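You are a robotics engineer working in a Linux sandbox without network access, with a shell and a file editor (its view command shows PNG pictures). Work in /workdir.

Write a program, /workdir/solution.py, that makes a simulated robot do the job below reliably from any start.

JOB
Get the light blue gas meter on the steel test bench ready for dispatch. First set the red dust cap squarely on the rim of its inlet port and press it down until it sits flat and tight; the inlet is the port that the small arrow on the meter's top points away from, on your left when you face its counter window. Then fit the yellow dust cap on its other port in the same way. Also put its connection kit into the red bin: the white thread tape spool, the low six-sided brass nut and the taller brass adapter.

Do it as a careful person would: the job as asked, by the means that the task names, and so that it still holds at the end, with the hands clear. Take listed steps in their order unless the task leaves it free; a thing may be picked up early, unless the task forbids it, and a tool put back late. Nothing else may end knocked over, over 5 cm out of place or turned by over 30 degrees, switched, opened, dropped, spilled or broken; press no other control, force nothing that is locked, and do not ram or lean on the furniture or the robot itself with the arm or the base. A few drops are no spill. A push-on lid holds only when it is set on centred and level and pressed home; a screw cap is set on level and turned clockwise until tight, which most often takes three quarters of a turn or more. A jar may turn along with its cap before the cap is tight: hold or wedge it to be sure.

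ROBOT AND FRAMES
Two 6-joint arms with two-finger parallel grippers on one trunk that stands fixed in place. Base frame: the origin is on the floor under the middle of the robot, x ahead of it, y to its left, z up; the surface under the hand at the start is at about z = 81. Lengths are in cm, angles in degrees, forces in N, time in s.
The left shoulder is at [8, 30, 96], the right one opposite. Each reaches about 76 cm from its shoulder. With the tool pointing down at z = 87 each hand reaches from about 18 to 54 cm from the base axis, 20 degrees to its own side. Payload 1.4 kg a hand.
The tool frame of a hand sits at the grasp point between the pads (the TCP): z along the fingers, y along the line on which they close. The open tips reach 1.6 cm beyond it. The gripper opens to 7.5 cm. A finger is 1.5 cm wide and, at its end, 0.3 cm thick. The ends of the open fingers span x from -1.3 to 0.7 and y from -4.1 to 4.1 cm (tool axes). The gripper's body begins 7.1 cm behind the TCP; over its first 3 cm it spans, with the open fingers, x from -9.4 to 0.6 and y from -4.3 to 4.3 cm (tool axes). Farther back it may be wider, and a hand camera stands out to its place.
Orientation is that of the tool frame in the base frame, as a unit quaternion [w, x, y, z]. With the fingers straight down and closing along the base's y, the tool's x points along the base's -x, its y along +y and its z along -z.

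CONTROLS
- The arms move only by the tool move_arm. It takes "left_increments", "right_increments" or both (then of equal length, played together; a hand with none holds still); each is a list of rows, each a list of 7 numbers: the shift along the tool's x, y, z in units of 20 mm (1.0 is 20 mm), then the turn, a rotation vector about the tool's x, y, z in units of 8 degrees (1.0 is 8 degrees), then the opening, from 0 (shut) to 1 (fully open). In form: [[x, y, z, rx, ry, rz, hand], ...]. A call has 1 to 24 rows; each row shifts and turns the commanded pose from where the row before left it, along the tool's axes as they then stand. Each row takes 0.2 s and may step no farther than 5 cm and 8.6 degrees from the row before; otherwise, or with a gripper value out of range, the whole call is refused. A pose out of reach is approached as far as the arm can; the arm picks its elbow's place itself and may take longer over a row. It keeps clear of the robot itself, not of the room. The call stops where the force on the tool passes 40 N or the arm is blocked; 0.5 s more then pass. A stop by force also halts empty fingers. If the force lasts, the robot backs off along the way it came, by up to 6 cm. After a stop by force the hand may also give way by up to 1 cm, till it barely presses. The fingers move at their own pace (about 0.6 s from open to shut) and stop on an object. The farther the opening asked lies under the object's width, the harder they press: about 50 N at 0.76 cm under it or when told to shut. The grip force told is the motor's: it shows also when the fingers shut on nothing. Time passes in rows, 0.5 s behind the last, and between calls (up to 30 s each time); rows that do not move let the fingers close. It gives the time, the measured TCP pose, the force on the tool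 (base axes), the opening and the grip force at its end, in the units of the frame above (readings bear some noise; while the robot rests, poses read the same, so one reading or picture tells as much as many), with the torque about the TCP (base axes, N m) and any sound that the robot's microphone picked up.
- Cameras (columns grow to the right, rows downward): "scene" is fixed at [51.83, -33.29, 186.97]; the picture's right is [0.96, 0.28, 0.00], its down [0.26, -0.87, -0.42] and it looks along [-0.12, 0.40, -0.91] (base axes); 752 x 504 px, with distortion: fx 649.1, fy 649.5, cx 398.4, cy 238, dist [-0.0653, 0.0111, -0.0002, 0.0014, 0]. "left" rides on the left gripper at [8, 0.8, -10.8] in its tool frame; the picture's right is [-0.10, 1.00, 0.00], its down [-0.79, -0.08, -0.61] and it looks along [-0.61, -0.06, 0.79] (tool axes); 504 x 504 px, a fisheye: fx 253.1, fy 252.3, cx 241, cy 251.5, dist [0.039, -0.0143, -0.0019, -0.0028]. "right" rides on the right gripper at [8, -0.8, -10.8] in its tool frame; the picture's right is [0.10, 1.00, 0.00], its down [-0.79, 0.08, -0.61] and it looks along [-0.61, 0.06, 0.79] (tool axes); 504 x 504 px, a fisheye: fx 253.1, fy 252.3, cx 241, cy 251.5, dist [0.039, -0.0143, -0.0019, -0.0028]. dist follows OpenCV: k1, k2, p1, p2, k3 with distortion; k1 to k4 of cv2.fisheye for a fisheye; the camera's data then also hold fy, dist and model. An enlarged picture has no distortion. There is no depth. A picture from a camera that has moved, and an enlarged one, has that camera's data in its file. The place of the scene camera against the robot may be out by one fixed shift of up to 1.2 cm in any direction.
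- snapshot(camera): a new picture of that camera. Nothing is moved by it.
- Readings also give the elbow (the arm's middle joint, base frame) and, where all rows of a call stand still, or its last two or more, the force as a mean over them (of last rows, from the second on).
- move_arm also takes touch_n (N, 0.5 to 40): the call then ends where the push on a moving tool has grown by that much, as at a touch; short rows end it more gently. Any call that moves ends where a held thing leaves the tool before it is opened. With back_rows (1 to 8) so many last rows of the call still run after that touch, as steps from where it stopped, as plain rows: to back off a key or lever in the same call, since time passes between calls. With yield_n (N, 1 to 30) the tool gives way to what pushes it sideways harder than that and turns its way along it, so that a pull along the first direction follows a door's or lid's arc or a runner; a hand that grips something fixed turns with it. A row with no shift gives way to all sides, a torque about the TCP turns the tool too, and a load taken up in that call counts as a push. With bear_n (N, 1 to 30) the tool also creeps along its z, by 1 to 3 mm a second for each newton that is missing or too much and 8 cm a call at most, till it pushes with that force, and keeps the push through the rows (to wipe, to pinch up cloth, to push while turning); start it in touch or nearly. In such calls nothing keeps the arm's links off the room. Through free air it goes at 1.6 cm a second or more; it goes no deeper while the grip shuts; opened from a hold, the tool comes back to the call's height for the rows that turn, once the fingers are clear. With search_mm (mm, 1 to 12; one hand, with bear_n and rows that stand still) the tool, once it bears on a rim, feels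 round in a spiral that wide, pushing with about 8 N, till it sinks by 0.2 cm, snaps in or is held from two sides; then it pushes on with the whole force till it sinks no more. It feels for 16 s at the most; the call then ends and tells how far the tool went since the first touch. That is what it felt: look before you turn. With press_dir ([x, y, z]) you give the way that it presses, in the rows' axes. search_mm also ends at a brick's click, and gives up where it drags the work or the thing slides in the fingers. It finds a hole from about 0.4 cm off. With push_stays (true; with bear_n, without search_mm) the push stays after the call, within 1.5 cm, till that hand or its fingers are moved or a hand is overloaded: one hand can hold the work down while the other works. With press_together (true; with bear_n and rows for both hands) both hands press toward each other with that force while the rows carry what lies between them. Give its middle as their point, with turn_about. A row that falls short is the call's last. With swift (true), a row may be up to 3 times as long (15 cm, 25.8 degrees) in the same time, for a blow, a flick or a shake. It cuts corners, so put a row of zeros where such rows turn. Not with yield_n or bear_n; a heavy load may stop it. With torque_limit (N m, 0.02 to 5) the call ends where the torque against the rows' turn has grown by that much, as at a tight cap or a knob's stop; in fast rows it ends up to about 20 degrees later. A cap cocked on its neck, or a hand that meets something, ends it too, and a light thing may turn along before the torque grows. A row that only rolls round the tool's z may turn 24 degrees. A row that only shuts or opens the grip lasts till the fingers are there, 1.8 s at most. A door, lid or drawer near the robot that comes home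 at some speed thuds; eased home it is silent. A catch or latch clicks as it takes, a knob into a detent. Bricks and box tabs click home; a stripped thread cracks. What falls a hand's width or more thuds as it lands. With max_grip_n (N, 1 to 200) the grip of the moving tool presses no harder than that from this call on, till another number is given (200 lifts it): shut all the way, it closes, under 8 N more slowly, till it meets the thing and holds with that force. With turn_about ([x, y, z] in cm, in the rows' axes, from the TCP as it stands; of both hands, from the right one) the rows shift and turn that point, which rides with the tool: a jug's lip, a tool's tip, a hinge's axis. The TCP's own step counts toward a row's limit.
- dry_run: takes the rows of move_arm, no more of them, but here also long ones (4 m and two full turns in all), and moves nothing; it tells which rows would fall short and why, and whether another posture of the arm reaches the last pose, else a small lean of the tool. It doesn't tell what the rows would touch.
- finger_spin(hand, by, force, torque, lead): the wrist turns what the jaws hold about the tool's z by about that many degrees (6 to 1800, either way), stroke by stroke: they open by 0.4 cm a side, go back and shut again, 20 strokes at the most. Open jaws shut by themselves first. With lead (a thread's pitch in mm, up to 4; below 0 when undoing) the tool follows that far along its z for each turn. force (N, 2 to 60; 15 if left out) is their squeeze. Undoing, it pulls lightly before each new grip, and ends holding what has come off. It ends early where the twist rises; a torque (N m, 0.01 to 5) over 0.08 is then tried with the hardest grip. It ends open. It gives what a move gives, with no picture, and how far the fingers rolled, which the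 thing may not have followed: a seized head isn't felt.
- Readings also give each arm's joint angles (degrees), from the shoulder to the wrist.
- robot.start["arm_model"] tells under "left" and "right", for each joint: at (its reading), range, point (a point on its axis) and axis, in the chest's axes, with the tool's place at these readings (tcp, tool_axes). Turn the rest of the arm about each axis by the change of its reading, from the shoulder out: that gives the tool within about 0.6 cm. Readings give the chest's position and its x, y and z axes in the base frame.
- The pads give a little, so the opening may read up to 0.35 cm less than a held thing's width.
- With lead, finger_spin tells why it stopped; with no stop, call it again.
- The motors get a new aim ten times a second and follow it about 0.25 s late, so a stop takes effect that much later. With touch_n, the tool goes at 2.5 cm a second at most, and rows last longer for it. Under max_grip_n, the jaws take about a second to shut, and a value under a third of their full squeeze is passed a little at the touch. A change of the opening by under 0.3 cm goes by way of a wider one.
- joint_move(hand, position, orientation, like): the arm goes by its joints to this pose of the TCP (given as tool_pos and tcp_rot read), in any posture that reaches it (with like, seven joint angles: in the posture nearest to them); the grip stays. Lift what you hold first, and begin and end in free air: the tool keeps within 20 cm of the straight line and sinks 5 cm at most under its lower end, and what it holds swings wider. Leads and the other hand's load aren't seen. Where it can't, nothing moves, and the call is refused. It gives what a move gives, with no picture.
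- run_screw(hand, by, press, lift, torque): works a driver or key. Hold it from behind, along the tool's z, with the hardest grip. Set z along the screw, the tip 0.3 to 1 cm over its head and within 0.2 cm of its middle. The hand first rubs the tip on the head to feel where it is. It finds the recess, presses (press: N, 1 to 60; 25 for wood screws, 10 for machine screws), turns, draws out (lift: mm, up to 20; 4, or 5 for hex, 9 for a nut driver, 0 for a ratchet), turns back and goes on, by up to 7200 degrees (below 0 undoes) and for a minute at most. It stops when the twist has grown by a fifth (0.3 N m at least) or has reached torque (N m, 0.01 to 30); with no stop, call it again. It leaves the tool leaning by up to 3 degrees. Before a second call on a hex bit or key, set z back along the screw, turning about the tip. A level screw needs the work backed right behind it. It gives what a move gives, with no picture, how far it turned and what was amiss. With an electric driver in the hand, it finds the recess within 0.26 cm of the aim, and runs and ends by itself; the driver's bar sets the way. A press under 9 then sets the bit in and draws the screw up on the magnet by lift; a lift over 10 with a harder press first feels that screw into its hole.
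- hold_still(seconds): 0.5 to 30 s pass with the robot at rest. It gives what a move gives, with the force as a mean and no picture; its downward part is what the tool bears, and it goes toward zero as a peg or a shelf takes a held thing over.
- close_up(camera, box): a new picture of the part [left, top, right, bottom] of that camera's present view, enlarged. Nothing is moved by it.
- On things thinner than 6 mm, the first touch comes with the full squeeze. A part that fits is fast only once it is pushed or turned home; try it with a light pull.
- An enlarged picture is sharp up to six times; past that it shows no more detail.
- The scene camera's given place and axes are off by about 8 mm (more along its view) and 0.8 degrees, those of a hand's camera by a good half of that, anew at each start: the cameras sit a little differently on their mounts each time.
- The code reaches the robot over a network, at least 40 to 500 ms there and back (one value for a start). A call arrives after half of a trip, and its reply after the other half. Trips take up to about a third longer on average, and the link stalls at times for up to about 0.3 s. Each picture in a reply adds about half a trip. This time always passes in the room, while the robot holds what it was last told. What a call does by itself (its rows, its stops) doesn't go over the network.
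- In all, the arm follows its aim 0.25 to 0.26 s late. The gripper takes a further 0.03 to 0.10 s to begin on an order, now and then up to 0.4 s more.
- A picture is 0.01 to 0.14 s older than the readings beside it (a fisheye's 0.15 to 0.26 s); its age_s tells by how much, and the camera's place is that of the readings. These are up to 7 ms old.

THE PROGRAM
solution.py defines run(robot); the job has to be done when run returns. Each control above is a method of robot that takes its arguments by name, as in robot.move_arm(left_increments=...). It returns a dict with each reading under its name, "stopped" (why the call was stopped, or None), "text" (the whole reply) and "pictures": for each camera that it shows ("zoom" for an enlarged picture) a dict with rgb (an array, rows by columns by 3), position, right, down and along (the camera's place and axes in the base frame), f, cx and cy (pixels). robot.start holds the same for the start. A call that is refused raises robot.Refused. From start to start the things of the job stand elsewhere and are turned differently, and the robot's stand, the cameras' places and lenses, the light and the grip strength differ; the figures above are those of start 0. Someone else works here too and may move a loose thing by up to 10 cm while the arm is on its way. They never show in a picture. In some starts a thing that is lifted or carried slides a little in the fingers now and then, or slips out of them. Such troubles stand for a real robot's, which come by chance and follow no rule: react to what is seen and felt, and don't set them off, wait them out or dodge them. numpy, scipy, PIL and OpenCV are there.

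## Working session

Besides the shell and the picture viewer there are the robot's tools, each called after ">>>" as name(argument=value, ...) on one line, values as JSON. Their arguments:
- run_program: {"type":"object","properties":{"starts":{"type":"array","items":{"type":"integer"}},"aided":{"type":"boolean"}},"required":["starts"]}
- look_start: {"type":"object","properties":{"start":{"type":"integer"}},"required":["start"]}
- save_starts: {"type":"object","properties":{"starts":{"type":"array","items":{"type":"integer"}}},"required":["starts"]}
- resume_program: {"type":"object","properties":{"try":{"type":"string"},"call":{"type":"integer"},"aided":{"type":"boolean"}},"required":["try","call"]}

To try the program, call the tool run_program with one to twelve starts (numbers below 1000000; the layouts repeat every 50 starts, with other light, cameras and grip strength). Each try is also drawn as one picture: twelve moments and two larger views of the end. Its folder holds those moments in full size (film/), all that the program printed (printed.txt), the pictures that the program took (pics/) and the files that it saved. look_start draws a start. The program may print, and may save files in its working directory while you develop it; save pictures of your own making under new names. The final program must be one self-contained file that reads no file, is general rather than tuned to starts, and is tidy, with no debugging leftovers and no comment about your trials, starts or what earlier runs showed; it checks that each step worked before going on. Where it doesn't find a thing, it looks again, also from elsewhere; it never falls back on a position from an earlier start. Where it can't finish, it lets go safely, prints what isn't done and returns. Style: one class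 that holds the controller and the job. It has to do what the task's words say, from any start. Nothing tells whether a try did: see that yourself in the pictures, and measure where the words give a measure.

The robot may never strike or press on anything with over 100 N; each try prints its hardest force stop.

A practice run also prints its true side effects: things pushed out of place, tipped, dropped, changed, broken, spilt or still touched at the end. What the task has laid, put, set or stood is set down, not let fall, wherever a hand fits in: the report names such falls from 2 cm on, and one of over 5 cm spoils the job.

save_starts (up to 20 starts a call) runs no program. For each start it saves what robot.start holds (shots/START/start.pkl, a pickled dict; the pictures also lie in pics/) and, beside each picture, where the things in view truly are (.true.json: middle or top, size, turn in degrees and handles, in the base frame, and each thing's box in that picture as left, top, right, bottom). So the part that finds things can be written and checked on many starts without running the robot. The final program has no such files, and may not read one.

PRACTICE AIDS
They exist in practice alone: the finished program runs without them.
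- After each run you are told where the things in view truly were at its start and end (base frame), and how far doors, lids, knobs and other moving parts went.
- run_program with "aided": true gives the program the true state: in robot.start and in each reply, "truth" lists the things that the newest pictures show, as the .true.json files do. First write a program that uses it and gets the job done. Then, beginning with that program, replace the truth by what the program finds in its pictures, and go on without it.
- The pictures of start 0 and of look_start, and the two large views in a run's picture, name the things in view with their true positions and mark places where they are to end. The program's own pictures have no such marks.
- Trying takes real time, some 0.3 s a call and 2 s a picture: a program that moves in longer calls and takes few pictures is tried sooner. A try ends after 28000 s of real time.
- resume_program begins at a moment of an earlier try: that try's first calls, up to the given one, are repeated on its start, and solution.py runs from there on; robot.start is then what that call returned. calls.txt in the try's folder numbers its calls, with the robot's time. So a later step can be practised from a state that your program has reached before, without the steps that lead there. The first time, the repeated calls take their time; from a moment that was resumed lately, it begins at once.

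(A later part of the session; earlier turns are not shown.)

```bash
cd /workdir; cat src/a_head.py src/b_camera.py src/c_shapes.py src/d_models.py
```

```text
"""Cap both ports of the light blue gas meter and put its connection kit into the red bin.

Lengths are in cm, angles in degrees and forces in N, in the base frame unless said otherwise.
"""
from collections import namedtuple
from types import SimpleNamespace

import cv2
import numpy as np
from scipy.ndimage import map_coordinates
from scipy.optimize import least_squares
from scipy.spatial.transform import Rotation

UP = np.array([0.0, 0.0, 1.0])
SIDE = {'left': 1.0, 'right': -1.0}
PLAN_CELL = 0.2  # cm per pixel of a plan view
ATTEMPTS = 5

CAPS = {'red cap': 'inlet', 'yellow cap': 'outlet'}
KIT = ('tape', 'nut', 'adapter')
LOOKALIKES = ('yellow cap', 'nut', 'adapter')
BENCH = 81.0
METER_HEIGHT = 24.57  # from the bench to the feet of the ports
PORTS = {'inlet': -6.5, 'outlet': 6.5}  # along the meter's arrow
RIM = 3.43  # over a port's foot
SKIRT = 1.2  # how far a cap sinks over the rim
BIN_FLOOR = 0.4
BIN_WALLS = (  # x, y, half size and height, in the bin's own frame
    (-5.55, 0, (0.2, 7.9), 8), (5.55, 0, (0.2, 7.9), 8), (0, 7.75, (5.7, 0.2), 8), (0, 7.1, (5.5, 0.5), 7),
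    (0, -7.6, (5.7, 0.3), 4.6), (-5.1, -7.75, (0.5, 0.2), 8), (5.1, -7.75, (0.5, 0.2), 8))
DROPS = {0: 0, 0.7: -0.3, 1.4: -0.55, 2.8: -1.5}  # heights for letting go where the hand is cramped, and their merit
HIGHEST_RELEASE = 4.4  # over the bin's foot
LEANS = np.array([-4, 0, 4, 8])  # by which a thing may be off upright as it is set down
LEAST_ROOM = -0.2
NO_GOOD = -99.0

FULL_OPENING = 7.5
PARKED = np.array([23.0, 47, 99])  # these places are for the left hand; the right one's are mirrored
CLEAR = np.array([33.0, 36, 97])
LOOKOUTS = (((33, 32, 105), 20, 0), ((34, 12, 120), 45, -20), ((34, 46, 105), 20, 10))  # place, tilt, heading
TILTS = np.arange(10, 86, 2.5)
HEADINGS = np.arange(-90, 91, 5)

Grip = namedtuple('Grip', 'width height period')  # height of the fingertips; period of the best headings


# ---------------------------------------------------------------- rotations

def turn(axis, degrees):
    """Rotation about the x, y or z axis (0, 1, 2); an array of angles gives a stack."""
    angle = np.radians(degrees)
    i, j = (axis + 1) % 3, (axis + 2) % 3
    matrix = np.zeros(np.shape(angle) + (3, 3))
    matrix[..., axis, axis] = 1
    matrix[..., i, i] = matrix[..., j, j] = np.cos(angle)
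    matrix[..., j, i], matrix[..., i, j] = np.sin(angle), -np.sin(angle)
    return matrix


def to_vector(matrix):
    return Rotation.from_matrix(matrix).as_rotvec(degrees=True)


def to_matrix(vector):
    return Rotation.from_rotvec(vector, degrees=True).as_matrix()


def attitude(tilt, heading):
    """Tool axes with the fingers raised by tilt from straight down toward heading, closing level."""
    return turn(2, heading) @ turn(1, 180 - tilt)


def heading_of(frames):
    """The level direction in which a tilted tool points."""
    return unit(np.cross(frames[..., 1], UP))


def length(vectors):
    return np.linalg.norm(vectors, axis=-1)


def unit(vectors):
    return vectors / (length(vectors)[..., None] + 1e-9)


def wrap(degrees, period=360):
    return (degrees + period / 2) % period - period / 2


# ---------------------------------------------------------------- cameras

def make_view(picture):
    u, _, vt = np.linalg.svd(np.array([picture['right'], picture['down'], picture['along']], float).T)
    return SimpleNamespace(
        rgb=picture['rgb'].astype(np.float32), eye=np.array(picture['position'], float), axes=u @ vt,
        focal=np.array([picture['f'], picture.get('fy', picture['f'])]), centre=np.array([picture['cx'], picture['cy']]),
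        fisheye=picture.get('model') == 'fisheye', dist=np.array(picture.get('dist', [0] * 5), float))


def project(view, points):
    x, y, z = np.moveaxis((points - view.eye) @ view.axes, -1, 0)
    k = view.dist
    if view.fisheye:
        radius = np.hypot(x, y) + 1e-9
        angle = np.arctan2(radius, z)
        gain = angle * np.polyval([*k[3::-1], 1], np.minimum(angle ** 2, 2.0)) / radius
        return np.stack([x * gain, y * gain], -1) * view.focal + view.centre
    u, v = x / np.maximum(z, 1e-3), y / np.maximum(z, 1e-3)
    square = np.minimum(u * u + v * v, 1.5)
    gain = np.polyval([k[4], k[1], k[0], 1], square)
    return np.stack([u * gain + 2 * k[2] * u * v + k[3] * (square + 2 * u * u),
                     v * gain + 2 * k[3] * u * v + k[2] * (square + 2 * v * v)], -1) * view.focal + view.centre


def sight_line(view, pixel):
    """Unit direction in which a pixel looks."""
    flat = (np.asarray(pixel, float) - view.centre) / view.focal
    if view.fisheye:
        angle = radius = length(flat) + 1e-9
        for _ in range(8):
            angle = radius / np.polyval([*view.dist[3::-1], 1], angle ** 2)
        return view.axes @ np.append(flat * np.sin(angle) / radius, np.cos(angle))
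    return view.axes @ unit(np.append(cv2.undistortPoints(flat.reshape(1, 1, 2), np.eye(3), view.dist), 1))


def sample(image, pixels):
    pixels = pixels.astype(np.float32)
    return cv2.remap(image, pixels[..., 0], pixels[..., 1], cv2.INTER_LINEAR, borderMode=cv2.BORDER_REPLICATE)


def inside(view, pixels, border=2):
    return np.all((pixels >= border) & (pixels < np.array(view.rgb.shape[1::-1]) - border), -1)


def white_balance(rgb):
    """Channel gains that make the commonest colour of a wide picture, steel and concrete, grey."""
    pixels = rgb[::3, ::3].reshape(-1, 3)
    pixels = pixels[(pixels.min(1) > 50) & (pixels.max(1) < 240)]
    gains = 1 / np.median(pixels / pixels.mean(1, keepdims=True), axis=0)
    return gains.astype(np.float32)


def tint(rgb, colour):
    """How far each pixel has the colour, from 0 to 1."""
    red, green, blue = np.moveaxis(rgb, -1, 0)
    top = rgb.max(-1) + 12
    if colour == 'red':
        amount = (red - 1.6 * green + 0.6 * np.minimum(green, blue)) / top / 0.35
    elif colour == 'yellow':
        amount = np.minimum(np.minimum(red, green) - blue, 2 * (green - blue) - 0.7 * (red - blue)) / top / 0.25
    elif colour == 'blue':
        amount = np.minimum(blue - red, 3 * (blue - green) + 8) / top / 0.16
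    else:
        amount = rgb.min(-1) / 200
    return np.clip(amount, 0, 1).astype(np.float32)


# ---------------------------------------------------------------- shapes of the things

def part(corners, profile, coloured=slice(None), at=(0, 0), ceiling=np.inf):
    """A solid whose level sections are scaled copies of a convex polygon.

    The profile lists (scale, height) from the bottom outward, up the outside and inward over the top;
    coloured picks those of its segments that have the thing's colour; ceiling cuts corners short.
    """
    corners, profile = np.array(corners, float), np.array(profile, float)
    rings = np.dstack([profile[:, None, :1] * corners + at, np.minimum(np.repeat(profile[:, 1:], len(corners), 1), ceiling)])
    following = np.roll(rings, -1, 1)
    sides = np.roll(corners, -1, 0) - corners
    normals = unit(np.cross(np.c_[sides, np.zeros(len(sides))], rings[1:] + following[1:] - rings[:-1] - following[:-1]))
    walls = sides[:, ::-1] * [1, -1]
    colours = np.zeros(len(profile) - 1)
    colours[coloured] = 1
    grain = np.array([profile[:, 0].max(), profile[:, 1].max()]) / 200
    section = cv2.fillPoly(np.zeros((206, 206), np.uint8), [np.rint(profile / grain + 2).astype(np.int32)], 1)
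    section[:, :3] = section[:, 3:4]
    return SimpleNamespace(rings=rings, normals=normals, colours=colours, at=np.array(at), grain=grain,
                           middles=(rings[1:] + following[1:] + rings[:-1] + following[:-1]) / 4,
                           walls=walls / np.sum(walls * corners, 1, keepdims=True),
                           section=cv2.erode(section, np.ones((5, 5), np.uint8)))


def polygon(sides, start=0):
    angles = np.radians(start + np.arange(sides) * 360 / sides)
    return np.c_[np.cos(angles), np.sin(angles)]


def outline(parts, eye, spacing):
    """Points on the edges that show from eye, all in the thing's own frame.

    Returns the points, the edges' directions, a point on the face beside each, and by how much
    more that face has the thing's colour than what lies across the edge.
    """
    edges = []
    for solid in parts:
        rings, normals, middles = solid.rings, solid.normals, solid.middles
        facing = np.sum(normals * (eye - middles), -1) > 0
        colours = solid.colours[:, None] * facing
        faces = np.dstack([facing, colours, normals, middles])
        level = rings[1:-1], np.roll(rings, -1, 1)[1:-1], faces[:-1], faces[1:]
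        upright = rings[:-1], rings[1:], np.roll(faces, 1, 1), faces
        for start, end, one, other in (level, upright):
            crease = (np.sum(one[..., 2:5] * other[..., 2:5], -1) < 0.75) | (one[..., 1] != other[..., 1])
            shown = (one[..., 0] != other[..., 0]) | (crease & (one[..., 0] > 0))
            beside = np.where(one[..., :1] > 0, one[..., 5:], other[..., 5:])
            contrast = (one[..., 1] - other[..., 1]) * np.where(one[..., 0] > 0, 1, -1)
            edges.append(np.dstack([start, end - start, beside, contrast])[shown])
    edges = np.vstack(edges)
    ends = np.cumsum(length(edges[:, 3:6]))
    marks = np.arange(spacing / 2, ends[-1], spacing)
    index = np.searchsorted(ends, marks)
    edges = edges[index]
    directions = unit(edges[:, 3:6])
    points = edges[:, :3] + edges[:, 3:6] - directions * (ends[index] - marks)[:, None]
    depth = length(np.ptp(points, axis=0))
    rays = points[:, None] + unit(eye - points)[:, None] * np.linspace(0.02, 1, 100)[:, None] ** 1.3 * depth
    seen = np.ones(len(points), bool)
    for solid in parts:
        scale = np.tensordot(solid.walls, rays[..., :2] - solid.at, (1, 2)).max(0)
        cells = np.clip(np.rint(np.dstack([scale, rays[..., 2]]) / solid.grain + 2), 0, 205).astype(int)
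        seen &= ~solid.section[cells[..., 1], cells[..., 0]].any(1)
    return points[seen], directions[seen], edges[seen, 6:9], edges[seen, 9]


def shape(parts, colour, spacing, half, height, period=0, support=0.45, tint=0.3, grip=None):
    """A thing's model. It looks the same when turned by period; 0 stands for round.

    To count as seen, it needs this share of its outline on edges of a picture (support) and this much of its
    colour along them (tint). Rotation and shift lead from its resting frame to its parts.
    """
    return SimpleNamespace(parts=parts, colour=colour, spacing=spacing, half=half, height=height, period=period,
                           support=support, tint=tint, grip=grip, rotation=np.eye(3), shift=np.zeros(3))


def upside_down(model, grip):
    return SimpleNamespace(**vars(model) | dict(grip=grip, rotation=turn(0, 180), shift=UP * model.height))


def on_side(model, radius, period=360):
    """The model lying along x on a side that is a radius from its axis; it is best gripped across that axis."""
    half = max(model.half[0], model.height / 2)
    return SimpleNamespace(**vars(model) | dict(
        half=(half + 0.3,) * 2, height=2 * radius, period=period, tint=0.65, grip=Grip(2 * half, radius - 1.2, 180),
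        rotation=turn(2, 90) @ turn(0, 90), shift=np.array([-model.height / 2, 0, radius])))


def port_part(x, threaded=False):
    """A port from the meter's top to its rim: blue boss and neck, then the steel thread."""
    crests = [ring for z in np.linspace(1.88, 3.35, 7) for ring in ((1.48, z - 0.08), (1.66, z))]
    profile = [(0, 0), (2.39, 0), (2.06, 0.61), (1.7, 0.82), (1.7, 1.67), *(crests if threaded else []),
               (1.61, 3.5), (1.21, 3.5), (1.21, 2.0)]
    return part(polygon(14, 90), np.array(profile) * 0.98, coloured=slice(4), at=(x, 0))


def cap_part(z=0.0, **options):
    profile = [(0, SKIRT), (1.78, SKIRT), (1.78, 0), (2.15, 0), (2.15, 1.43), (2.1, 1.55), (1.98, 1.6), (0, 1.6)]
    return part(polygon(48), np.array(profile) + [0, z], **options)


def bin_part():
    """A tapered tray with rounded corners, whose wall is cut down to a lip at the -y end."""
    side = np.array([(4.6, -7.9), (4.7, -7.9), (5.2, -7.9), (5.54, -7.76), (5.68, -7.4),
                     (5.68, 7.4), (5.54, 7.76), (5.2, 7.9)])
    corners = np.vstack([side, side[::-1] * [-1, 1]])
    return part(corners, [(0, 0), (0.957, 0), (1, 8), (0.955, 8), (0.912, BIN_FLOOR), (0, BIN_FLOOR)],
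                ceiling=np.where(np.abs(corners[:, 0]) < 4.65, 4.45, 8))


def meter_shape(capped):
    """The meter is known by its two ports, with the caps that are on them."""
    parts = [port_part(x) for x in PORTS.values()]
    parts += [cap_part(RIM - SKIRT, coloured=slice(0), at=(PORTS[port], 0)) for port in capped]
    return shape(parts, 'blue', 0.35, (10, 7), 3.5, 360 if len(capped) == 1 else 180, support=0.55, tint=0)


SHAPES = {
    'red cap': shape([cap_part()], 'red', 0.2, (2.15, 2.15), 1.6, grip=Grip(4.3, 0.2, 0)),
    'yellow cap': shape([cap_part()], 'yellow', 0.2, (2.15, 2.15), 1.6, grip=Grip(4.3, 0.2, 0)),
    'tape': shape([part(polygon(32), [(1.15, 0), (2.68, 0), (2.68, 0.2), (2.4, 0.2), (2.4, 1.3), (2.68, 1.3),
                                      (2.68, 1.5), (1.15, 1.5), (1.15, 0)])],
                  'white', 0.25, (2.7, 2.7), 1.5, grip=Grip(5.4, 0.2, 0)),
    'nut': shape([part(polygon(6, 30), [(1.6, 0), (2.2, 0), (2.2, 1.7), (2.1, 1.8), (1.6, 1.8), (1.6, 0)])],
                 'yellow', 0.2, (2.2, 2.2), 1.8, 60, grip=Grip(3.9, 0.3, 60)),
    'adapter': shape([part(polygon(16), [(0, 1.5), (1.3, 1.5), (1.3, 0), (1.48, 0), (1.48, 1.58), (0, 1.58)]),
                      part(polygon(6, 30), [(0, 1.58), (2.0, 1.58), (2.0, 2.33), (1.8, 2.48), (0, 2.48)]),
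                      part(polygon(16), [(0, 2.48), (1.03, 2.48), (1.03, 4.0), (0.8, 4.0), (0.8, 2.48)])],
                     'yellow', 0.2, (2.0, 2.0), 4.0, 60, grip=Grip(2.2, 2.7, 0)),
    'bin': shape([bin_part()], 'red', 0.7, (6, 8), 8, 360, support=0.35),
    'meter': meter_shape([]),
    'port': shape([port_part(0, threaded=True)], 'blue', 0.12, (2.4, 2.4), 3.5, support=0.4, tint=0),
}
UPSET_SHAPES = {  # the other ways in which a thing may come to rest
    **{cap: [upside_down(SHAPES[cap], SHAPES[cap].grip), on_side(SHAPES[cap], 2.15)] for cap in CAPS},
    'tape': [on_side(SHAPES['tape'], 2.7, 180)],
    'nut': [on_side(SHAPES['nut'], 1.9, 180)],
    'adapter': [upside_down(SHAPES['adapter'], Grip(3.0, 2.7, 0)), on_side(SHAPES['adapter'], 1.73)],
}
```

```bash
cd /workdir; cat src/e_fit.py src/e_spot.py src/f_arm.py
```

```text
# ---------------------------------------------------------------- fitting shapes to pictures

def drawn(view, shape, origin, axes):
    """A shape's outline at a pose: points, their pixels, normals toward the face beside them, contrasts."""
    origin, axes = origin + axes @ shape.shift, axes @ shape.rotation
    points, directions, beside, contrast = outline(shape.parts, (view.eye - origin) @ axes, shape.spacing)
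    points = points @ axes.T + origin
    pixels = project(view, points)
    normals = unit(project(view, points + 0.05 * directions @ axes.T) - pixels)[:, ::-1] * [1, -1]
    toward = np.sum(normals * (project(view, beside @ axes.T + origin) - pixels), -1)
    return points, pixels, normals * np.where(toward < 0, -1, 1)[:, None], contrast


def slopes(view, colour, blur):
    """Gradients of the three channels and of the colour's tint, as two images of four channels."""
    smooth = cv2.GaussianBlur(view.rgb, (0, 0), blur)
    image = np.dstack([np.sqrt(smooth + 10), cv2.GaussianBlur(tint(view.rgb, colour), (0, 0), blur)])
    return [cv2.Sobel(image, cv2.CV_32F, *order) * blur / 8 for order in ((1, 0), (0, 1))]


def edge_strength(dx, dy, normal_x, normal_y):
    """Strength of an edge across a normal, from 0 to 1, and the signed rise of the tint along it."""
    across, along = dx * normal_x + dy * normal_y, dx * normal_y - dy * normal_x
    plain = np.maximum(length(across[..., :3]) - 1.5 * length(along[..., :3]) - 0.03, 0)
    rise = np.sign(across[..., 3]) * np.maximum(np.abs(across[..., 3]) - np.abs(along[..., 3]), 0)
    return plain / (plain + 0.25), rise / (np.abs(rise) + 0.15)


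def search(view, shape, poses, reach):
    """Slide the outline of each pose over the picture by up to reach cm; returns the moved poses, best first."""
    distance = length(poses[0][0] - view.eye)
    step = max(1.0, view.focal[0] / distance * shape.spacing * 0.3)
    small = [cv2.resize(image, None, fx=1 / step, fy=1 / step, interpolation=cv2.INTER_AREA)
             for image in slopes(view, shape.colour, 0.7 * step)]
    stretch = (unit(poses[0][0] - view.eye) @ view.axes[:, 2]) ** -2
    span = min(int(reach * stretch * view.focal[0] / distance / step) + 1, max(small[0].shape) // 2)
    maps = [[np.pad(layer, 2 * span) for layer in edge_strength(*small, *normal)]
            for normal in polygon(16).astype(np.float32)]
    found = []
    for origin, axes in poses:
        _, pixels, normals, contrast = drawn(view, shape, origin, axes)
        cells = np.rint((pixels + 0.5) / step - 0.5).astype(int) + span
        bins = np.rint(np.arctan2(normals[:, 1], normals[:, 0]) * 8 / np.pi).astype(int) % 16
        total = np.zeros((2 * span + 1,) * 2, np.float32)
        for (u, v), (plain, rise), sign in zip(cells, (maps[b] for b in bins), contrast):
            if 0 <= u < plain.shape[1] - 2 * span and 0 <= v < plain.shape[0] - 2 * span:
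                window = np.s_[v:v + 2 * span + 1, u:u + 2 * span + 1]
                total += plain[window] + sign * rise[window] if sign else plain[window]
        _, score, _, peak = cv2.minMaxLoc(total / len(cells))
        ray = sight_line(view, project(view, origin) + (np.array(peak) - span) * step)
        found.append((score, view.eye + ray * length(origin - view.eye), axes))
    return [(origin, axes) for _, origin, axes in sorted(found, key=lambda entry: -entry[0])]


def refine(view, shape, origin, axes, lean):
    """Pull the outline onto the picture's edges. The pose may lean by about lean degrees from where it began.

    Returns the pose, its covariance (shift, then turn) and the share of the outline that lies on an edge.
    """
    first_origin, first_axes = origin, axes
    scale = view.focal[0] / length(origin - view.eye)
    spread = np.array([2, 2, 2, lean, lean, 8 if shape.period else 0.01])
    for width in (1.0, 0.7, 0.5, 0.35, 0.25, 0.2, 0.2):
        width = max(2.5, width * shape.spacing * scale)
        dx, dy = slopes(view, shape.colour, max(0.8, width / 5))
        points, pixels, normals, contrast = drawn(view, shape, origin, axes)
        offsets = np.linspace(-width, width, 41)
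        lines = pixels[:, None] + normals[:, None] * offsets[:, None]
        plain, rise = edge_strength(sample(dx, lines), sample(dy, lines), normals[:, :1, None], normals[:, 1:, None])
        strength = (plain + contrast[:, None] * rise) * inside(view, lines)
        peaks = (strength >= np.roll(strength, 1, 1)) & (strength >= np.roll(strength, -1, 1))
        peaks[:, [0, -1]] = False
        appeal = strength * peaks * np.exp(-0.5 * (offsets / width) ** 2)
        gaps, support = offsets[appeal.argmax(1)], np.clip(appeal.max(1) / 0.4, 0, 1)
        moves = [np.broadcast_to(axis, points.shape) for axis in np.eye(3)]
        moves += [np.cross(np.radians(axis), points - origin) for axis in axes.T]
        jacobian = np.stack([np.sum((project(view, points + 0.01 * m) - pixels) * normals, 1) * 100 for m in moves], 1)
        drift = np.r_[origin - first_origin, to_vector(first_axes.T @ axes)]
        noise = np.hypot(0.5, 0.02 * scale) * np.sqrt(len(points) / 10)
        change = np.zeros(6)
        for _ in range(6):
            weights = support / (1 + ((gaps - jacobian @ change) / (0.25 * width)) ** 2) / noise ** 2
            covariance = np.linalg.inv(jacobian.T @ (weights[:, None] * jacobian) + np.diag(spread ** -2.0))
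            change = covariance @ (jacobian.T @ (weights * gaps) - drift / spread ** 2)
        origin, axes = origin + change[:3], axes @ to_matrix(change[3:])
    hits = support * (np.abs(gaps - jacobian @ change) < 0.5 * width)
    shown = inside(view, pixels)
    within = (pixels + normals * contrast[:, None] * 0.2 * scale)[None, contrast != 0]
    return SimpleNamespace(shape=shape, origin=origin, axes=axes, covariance=covariance, shown=shown.mean(),
                           tint=tint(sample(view.rgb, within), shape.colour).mean(),
                           points=points[shown], hits=hits[shown], support=hits.sum() / max(shown.sum(), 1))


def best_fit(view, shape, poses, reach, lean):
    """The best supported of the fits that begin near these poses."""
    fits = [refine(view, shape, *pose, lean) for pose in search(view, shape, poses, reach)[:3]]
    return max(fits, key=lambda fit: fit.support)


def rolled(view, fit):
    """Poses near a fit, rolled about the line of sight as a hand's camera may be."""
    ray = fit.origin - view.eye
    yaws = (-10, -5, 0, 5, 10) if fit.shape.period else (0,)
    return [(view.eye + ray * r, to_matrix(unit(ray) * roll) @ turn(2, yaw) @ fit.axes)
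            for r in (0.93, 1, 1.07) for roll in (-6, -3, 0, 3, 6) for yaw in yaws], 2.0


def swung(view, fit):
    """Poses of the meter that keep one of a fit's ports in place."""
    return [(fit.origin + found * fit.axes[:, 0] - wanted * axes[:, 0], axes) for found in PORTS.values()
            for wanted in PORTS.values() for axes in turn(2, np.arange(0, fit.shape.period, 4))], 0.8


def both_ports(view, fit, lean):
    """Improve a weak fit of the meter by rolling and swinging it. Its support is then little above the weaker port's."""

    def judged(fit):
        ends = (fit.points - fit.origin) @ fit.axes[:, 0] > 0
        fit.support = min(fit.support, *(fit.hits[end].sum() / max(end.sum(), 1) + 0.15 for end in (ends, ~ends)))
        return fit

    fits = [judged(fit)]
    for vary in (rolled, swung, rolled) if lean > 1 else (swung,):
        if fits[-1].hits.mean() > 0.22 and max(fit.support for fit in fits) < 0.67:
            start = fits[0] if vary is swung else fits[-1]
            fits.append(judged(best_fit(view, fit.shape, *vary(view, start), lean)))
    return max(fits, key=lambda fit: fit.support)

# ---------------------------------------------------------------- reading pictures

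def blurred(plan, radius):
    return cv2.GaussianBlur(plan, (0, 0), radius / PLAN_CELL)


def spots(view, shape, level, count):
    """Places where a thing whose origin is at this level may stand, the likeliest first."""
    x, y = np.meshgrid(np.arange(28, 88, PLAN_CELL), np.arange(-65, 70, PLAN_CELL))
    pixels = project(view, np.dstack([x, y, np.full_like(x, level + 0.6 * shape.height)]))
    seen = inside(view, pixels)
    plan = sample(view.rgb, pixels)
    radius = min(shape.half)
    if shape.colour == 'white':
        grey = blurred(plan.mean(-1), 0.14)
        slope = cv2.Sobel(grey, cv2.CV_32F, 1, 0) + 1j * cv2.Sobel(grey, cv2.CV_32F, 0, 1)
        doubled = slope ** 2 / (np.abs(slope) ** 2 + 12 ** 2) * seen
        offset = np.add.outer(1j * np.arange(-16, 17), np.arange(-16, 17)) * PLAN_CELL + 1e-6
        rings = sum(np.exp(-0.5 * ((np.abs(offset) - r) / 0.22) ** 2) for r in (radius, 0.43 * radius))
        kernel = rings / rings.sum() * (offset / np.abs(offset)) ** 2
        score = cv2.filter2D(doubled.real, -1, kernel.real) + cv2.filter2D(doubled.imag, -1, kernel.imag)
    else:
        amount = tint(plan, shape.colour) * seen
        reach = int((length(shape.half) + 1.2) / PLAN_CELL)
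        ring = cv2.circle(np.zeros((2 * reach + 1,) * 2, np.uint8), (reach, reach), reach, 1)
        core = blurred(amount, 0.6 * radius)
        score = core * (1 - 0.75 * cv2.dilate(blurred(amount, 0.25 * radius), ring))
    score = np.ascontiguousarray(score * seen)
    places = []
    for _ in range(count):
        _, best, _, (column, row) = cv2.minMaxLoc(score)
        if best < 0.08:
            break
        places.append(np.array([x[row, column], y[row, column], level]))
        cv2.circle(score, (column, row), int(1.6 * radius / PLAN_CELL), 0, -1)
    return places


def arrow_match(view, origin, yaw):
    """How much better the mark 'IN >' on the meter's top reads along yaw than against it."""
    x, y = np.meshgrid(np.arange(-60, 61) / 20, np.arange(-32, 33) / 20)
    grey = sample(view.rgb, project(view, origin + np.dstack([x, y, 0 * x]) @ turn(2, yaw).T)).mean(-1)
    strokes = [[(-1.65, -0.5), (-1.65, 0.5)], [(-1.2, -0.5), (-1.2, 0.5), (-0.35, -0.5), (-0.35, 0.5)],
               [(0.95, 0.38), (1.75, 0), (0.95, -0.38)]]
    mark = np.full((41, 97), 255, np.uint8)
    cv2.polylines(mark, [np.rint(np.array(stroke) * 20 + [48, 20]).astype(np.int32) for stroke in strokes], False, 0, 3)
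    mark = cv2.GaussianBlur(mark.astype(np.float32), (0, 0), 1.5)
    along, against = (cv2.matchTemplate(grey, m.copy(), cv2.TM_CCOEFF_NORMED).max() for m in (mark, mark[::-1, ::-1]))
    return along - against


def arrow_hidden(fit):
    """Whether a port of the fitted meter stands between the camera and the mark on its top."""
    eye = (fit.view.eye - fit.origin) @ fit.axes
    marks = np.array([[-1.8, 0, 0], [1.8, 0, 0]])
    rays = marks + unit(eye - marks) * np.arange(0, 12, 0.3)[:, None, None]
    return distance_to([solid((x, 0), (2.2, 2.2), 0, 3.9, corner=2.2) for x in PORTS.values()], rays).min() < 0.2


def lip_match(view, origin, yaw):
    """Positive if the bin's low lip is at its -y end, going by whether its farther end has a wall above the lip."""
    axes = turn(2, yaw)
    away = np.sign((origin - view.eye) @ axes)
    x, z = np.meshgrid(np.linspace(-1, 3.5, 10), np.linspace(5.8, 7.2, 5))
    wall = origin + (np.dstack([x, np.full_like(x, 7.7), z]) * [*away[:2], 1]) @ axes.T
    return away[1] * (tint(sample(view.rgb, project(view, wall)), 'red').mean() - 0.5)


def front_edge(view, near):
    """The x of the first long, sharp line across the way from a thing on the bench to the robot; None if none shows."""
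    back, across = np.meshgrid(np.arange(0, 32, 0.15), np.arange(-16, 16, 0.4))
    lines = []
    for slant in np.linspace(-0.12, 0.12, 17):
        pixels = project(view, np.dstack([near[0] - back + slant * across, near[1] + across, 0 * back + near[2]]))
        steps = np.abs(cv2.Sobel(np.sqrt(sample(view.rgb, pixels).mean(-1) + 10), cv2.CV_32F, 1, 0))
        sharp = cv2.dilate(steps, np.ones((1, 3))) > 2.0
        seen = inside(view, pixels)
        lines.append((sharp & seen).sum(0) / np.maximum(seen.sum(0), 35))
    found = np.flatnonzero(np.max(lines, 0) > 0.62)
    return near[0] - back[0, found[0]] - 0.3 if len(found) else None


def mount_error(view):
    """Shift that puts a hand camera, given in the tool frame, where the dark outline of the open fingers says it is."""
    corners = np.array([(-2.77, 3.75, -1.5), (-0.46, 3.75, 1.47), (0.65, 3.75, 1.47), (0.65, 4.03, 1.47),
                        (0.65, 4.5, -1.2), (0.65, 4.93, -2.2)])
    finger = np.linspace(corners[:-1], corners[1:], 9)[1:-1].reshape(-1, 3)
    fingers = np.vstack([finger, finger * [1, -1, 1]])
    grey = view.rgb.mean(-1)
    dark = np.uint8(grey < np.percentile(grey, [15, 55]).mean())
    depth = cv2.distanceTransform(dark, cv2.DIST_L2, 0) - cv2.distanceTransform(1 - dark, cv2.DIST_L2, 0) - dark + 0.5

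    def misfit(shift):
        return map_coordinates(depth, project(view, fingers - shift).T[::-1], order=1, mode='nearest')

    shift = np.zeros(3)
    for pixels in (30, 6, 1):
        shift = least_squares(misfit, shift, loss='cauchy', f_scale=pixels, x_scale=0.1).x
    return shift if np.median(np.abs(misfit(shift))) < 2 else None

# ---------------------------------------------------------------- the arms and their room

JOINT_LOW = np.array([-140, -88, 14, -88, 2, -118])
JOINT_HIGH = np.array([140, 118, 175, 88, 178, 118])
JOINT_RESERVE = np.array([5, 5, 20, 6, 8, 8])
STIFFNESS = np.array([80, 80, 80, 10, 10, 10])  # N m per radian
FRICTION = np.array([0.16, 0.6, 0.2, 0.14, 0.22, 0.2])  # by how much a command leads a joint that just moves
MOST_LEAD = np.array([1.0, 2.0, 2.6, 2.5, 1.5, 1.5])  # beyond that, against something that the hand touches
WRIST_TO_TCP = np.array([4.4, 0, 16.63])
PAD = np.array([-0.1, 0, 0.8])  # the middle of the pads' ends
TIP_CORNER = np.array([0.65, 0, 1.6])  # the corner of the fingertips that is lowest when the tool is tilted


def forward(hand, joints):
    """Tool pose for six joint angles (or a stack of them), with each joint's axis and a point on it."""
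    s = SIDE[hand]
    q = np.moveaxis(joints, -1, 0)
    frame = turn(2, -s * q[0])
    point = np.broadcast_to([6, 30 * s, 96], frame.shape[:-1])
    axes, points = [-s * frame[..., 2]], [point]
    for link, axis, sign, angle in (([2, 0, 0], 1, 1, q[1]), ([0, 0, 26.4], 1, 1, q[2]), ([-6, 0, 24.5], 1, 1, q[3]),
                                    ([0, 0, 7.4], 0, -s, q[4] - 90), ([0, 0, 0], 2, -s, q[5])):
        point = point + frame @ link
        axes.append(sign * frame[..., axis])
        points.append(point)
        frame = frame @ turn(axis, sign * angle)
    return point + frame @ WRIST_TO_TCP, frame, np.stack(axes, -2), np.stack(points, -2)


def inverse(hand, position, frame):
    """Joint angles for a tool pose (or a stack of them); a pose out of reach gives a stretched elbow."""
    s = SIDE[hand]
    x, y, z = np.moveaxis(position - frame @ WRIST_TO_TCP - [6, 30 * s, 96], -1, 0)
    azimuth = np.degrees(np.arctan2(y, x))
    wrist = turn(2, -azimuth) @ frame
    pitch = np.arctan2(wrist[..., 0, 2], wrist[..., 2, 2]) % (2 * np.pi)
    yaw, roll = -np.arcsin(wrist[..., 1, 2]), np.arctan2(wrist[..., 1, 0], wrist[..., 1, 1])
    out, up = np.hypot(x, y) - 2 - 7.4 * np.sin(pitch), z - 7.4 * np.cos(pitch)
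    bend = np.arccos(np.clip((out ** 2 + up ** 2 - 26.4 ** 2 - 25.22 ** 2) / (2 * 26.4 * 25.22), -1, 1))
    shoulder = np.arctan2(out, up) - np.arctan2(25.22 * np.sin(bend), 26.4 + 25.22 * np.cos(bend))
    shoulder, elbow = np.degrees(shoulder), np.degrees(bend) + 13.76
    return np.stack([-s * azimuth, shoulder, elbow, np.degrees(pitch) - shoulder - elbow,
                     90 - s * np.degrees(yaw), -s * np.degrees(roll)], -1)


def reachable(joints, reserve=1.0):
    return np.all((joints > JOINT_LOW + reserve * JOINT_RESERVE) & (joints < JOINT_HIGH - reserve * 6), -1)


def slant(hand, positions, frames, height):
    """The level step back, for each cm of rise, that a tool needs to get this much higher within reach."""
    steps = -0.9 * heading_of(frames)
    for share in (0.6, 0.3, 0):
        step = -share * heading_of(frames)
        fits = reachable(inverse(hand, positions + height * (UP + step), frames), 0.8)
        steps = np.where(fits[..., None], step, steps)
    return steps


def hand_spheres(hand, opening):
    """Spheres (x, y, z, radius) in the tool frame that stand for the gripper and its camera."""
    chains = [[(-4.4, 0, -10.5, 3.2), (-4.4, 0, -16.6, 3.7)],
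              [(1, 0, -12.1, 0.7), (8, 0.8 * SIDE[hand], -12.1, 0.7)], [(8.8, 0.9 * SIDE[hand], -11.8, 1.6)] * 2]
    for s in (1, -1):
        sections = [(0.15, 1.45, 0.15), (0.3, 0, 0.3), (0.65, -2, 0.65), (1.1, -4, 1.1), (2.3, -6.3, 1.3)]
        for edge in ([0.5, 0.35, 0, -0.45, -0.6], [-0.45, -1.8, -3.5, -5.2, -8.2]):
            chains.append([(x, s * (opening / 2 + y), z, r) for x, (y, z, r) in zip(edge, sections)])
        chains.append([(-0.6, s * (opening / 2 + 2.3), -6.3, 1.3), (-8.2, s * (opening / 2 + 2.3), -6.3, 1.3)])
        chains.append([(-0.3, 0, -8, 0.9), (-0.3, s * 3.4, -8, 0.9), (-0.3, s * 3.4, -10, 0.9), (-8.5, s * 3.4, -9, 0.9)])
    spheres = []
    for chain in map(np.array, chains):
        for a, b in zip(chain, chain[1:]):
            spheres.append(np.linspace(a, b, int(length(b - a) / max(0.9, 1.3 * a[3])) + 1, endpoint=False))
        spheres.append(chain[-1:])
    return np.vstack(spheres)


def load_spheres(held):
    """The same for a thing in the hand."""
    return np.array([[*(held.offset + held.axis * z), held.shape.half[0]] for z in (0.3, held.shape.height - 0.3)])


def solid(centre, half, low, high, yaw=0.0, corner=0.0):
    """An upright box with rounded corners, as an obstacle."""
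    return np.array([*centre[:2], (low + high) / 2, half[0] - corner, half[1] - corner, (high - low) / 2, yaw, corner])


def distance_to(solids, points):
    nearest = np.full(points.shape[:-1], 99, np.float32)
    px, py, pz = np.moveaxis(points.astype(np.float32), -1, 0)
    for x, y, z, half_x, half_y, half_z, yaw, corner in np.array(solids, np.float32):
        cos, sin = np.cos(np.radians(yaw)), np.sin(np.radians(yaw))
        u, v = np.abs((px - x) * cos + (py - y) * sin) - half_x, np.abs((py - y) * cos - (px - x) * sin) - half_y
        out = np.hypot(np.maximum(u, 0), np.maximum(v, 0)) + np.minimum(np.maximum(u, v), 0) - corner
        up = np.abs(pz - z) - half_z
        nearest = np.minimum(nearest, np.hypot(np.maximum(out, 0), np.maximum(up, 0)) + np.minimum(np.maximum(out, up), 0))
    return nearest


def clearance(hand, joints, spheres, solids):
    """Least distance of the spheres, the wrist's motor and the forearm from the solids for each set of joint angles."""
    position, frame, axes, points = forward(hand, joints)
    elbow, wrist, middle = np.moveaxis(points[..., 2:5, :], -2, 0)
    out = SIDE[hand] * axes[..., 4, :]
    links = [*np.linspace(elbow, wrist, 6), middle + 3.5 * out, middle + 7 * out, (wrist + middle) / 2 + 4.5 * out]
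    centres = np.concatenate([position[..., None, :] + spheres[:, :3] @ np.swapaxes(frame, -1, -2), np.stack(links, -2)], -2)
    return (distance_to(solids, centres) - np.r_[spheres[:, 3], [4.5] * 6, [3.6] * 3]).min(-1)


def joint_path(waypoints, step):
    """Joint angles along straight legs between waypoints, the tool moving about step cm from one to the next."""
    legs = []
    for a, b in zip(waypoints, waypoints[1:]):
        travel = length((b - a) * [0.9, 0.9, 0.75, 0.45, 0.35, 0.3])
        legs.append(np.linspace(a, b, int(travel / step) + 2)[1:])
    return np.vstack(legs)


def plan_path(hand, start, goal, spheres, solids, margin, least_x):
    """Waypoints of a short way that keeps the margin and stays beyond least_x, as far as its ends do; None if none is found."""
    ends = np.array([start, goal])
    gaps, places = clearance(hand, ends, spheres, solids), forward(hand, ends)[0]

    def free(waypoints):
        path = joint_path(waypoints, 2.0)
        track = forward(hand, path)[0]
        needed = np.minimum(margin, (gaps - 0.3 + 0.3 * length(track[:, None] - places)).min(1))
        return track[:, 0].min() > min(least_x, *places[:, 0] - 1) and np.all(clearance(hand, path, spheres, solids) > needed)

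    if free(ends):
        return ends
    generator = np.random.default_rng(0)
    for count, spread in ((1, 8), (1, 16), (2, 12), (1, 30), (2, 25), (2, 40)):
        shares = np.sort(generator.random((400, count, 1)), 1)
        vias = start + shares * (goal - start) + generator.normal(0, spread, (400, count, 6)) * [0.7, 1, 1, 1, 0.5, 0.2]
        vias = vias[reachable(vias, 0.5).all(1) & (clearance(hand, vias, spheres, solids) > margin).all(1)]
        routes = [np.vstack([start, via, goal]) for via in vias]
        for route in sorted(routes, key=lambda route: len(joint_path(route, 1.0)))[:80]:
            if free(route):
                return route
    return None
```

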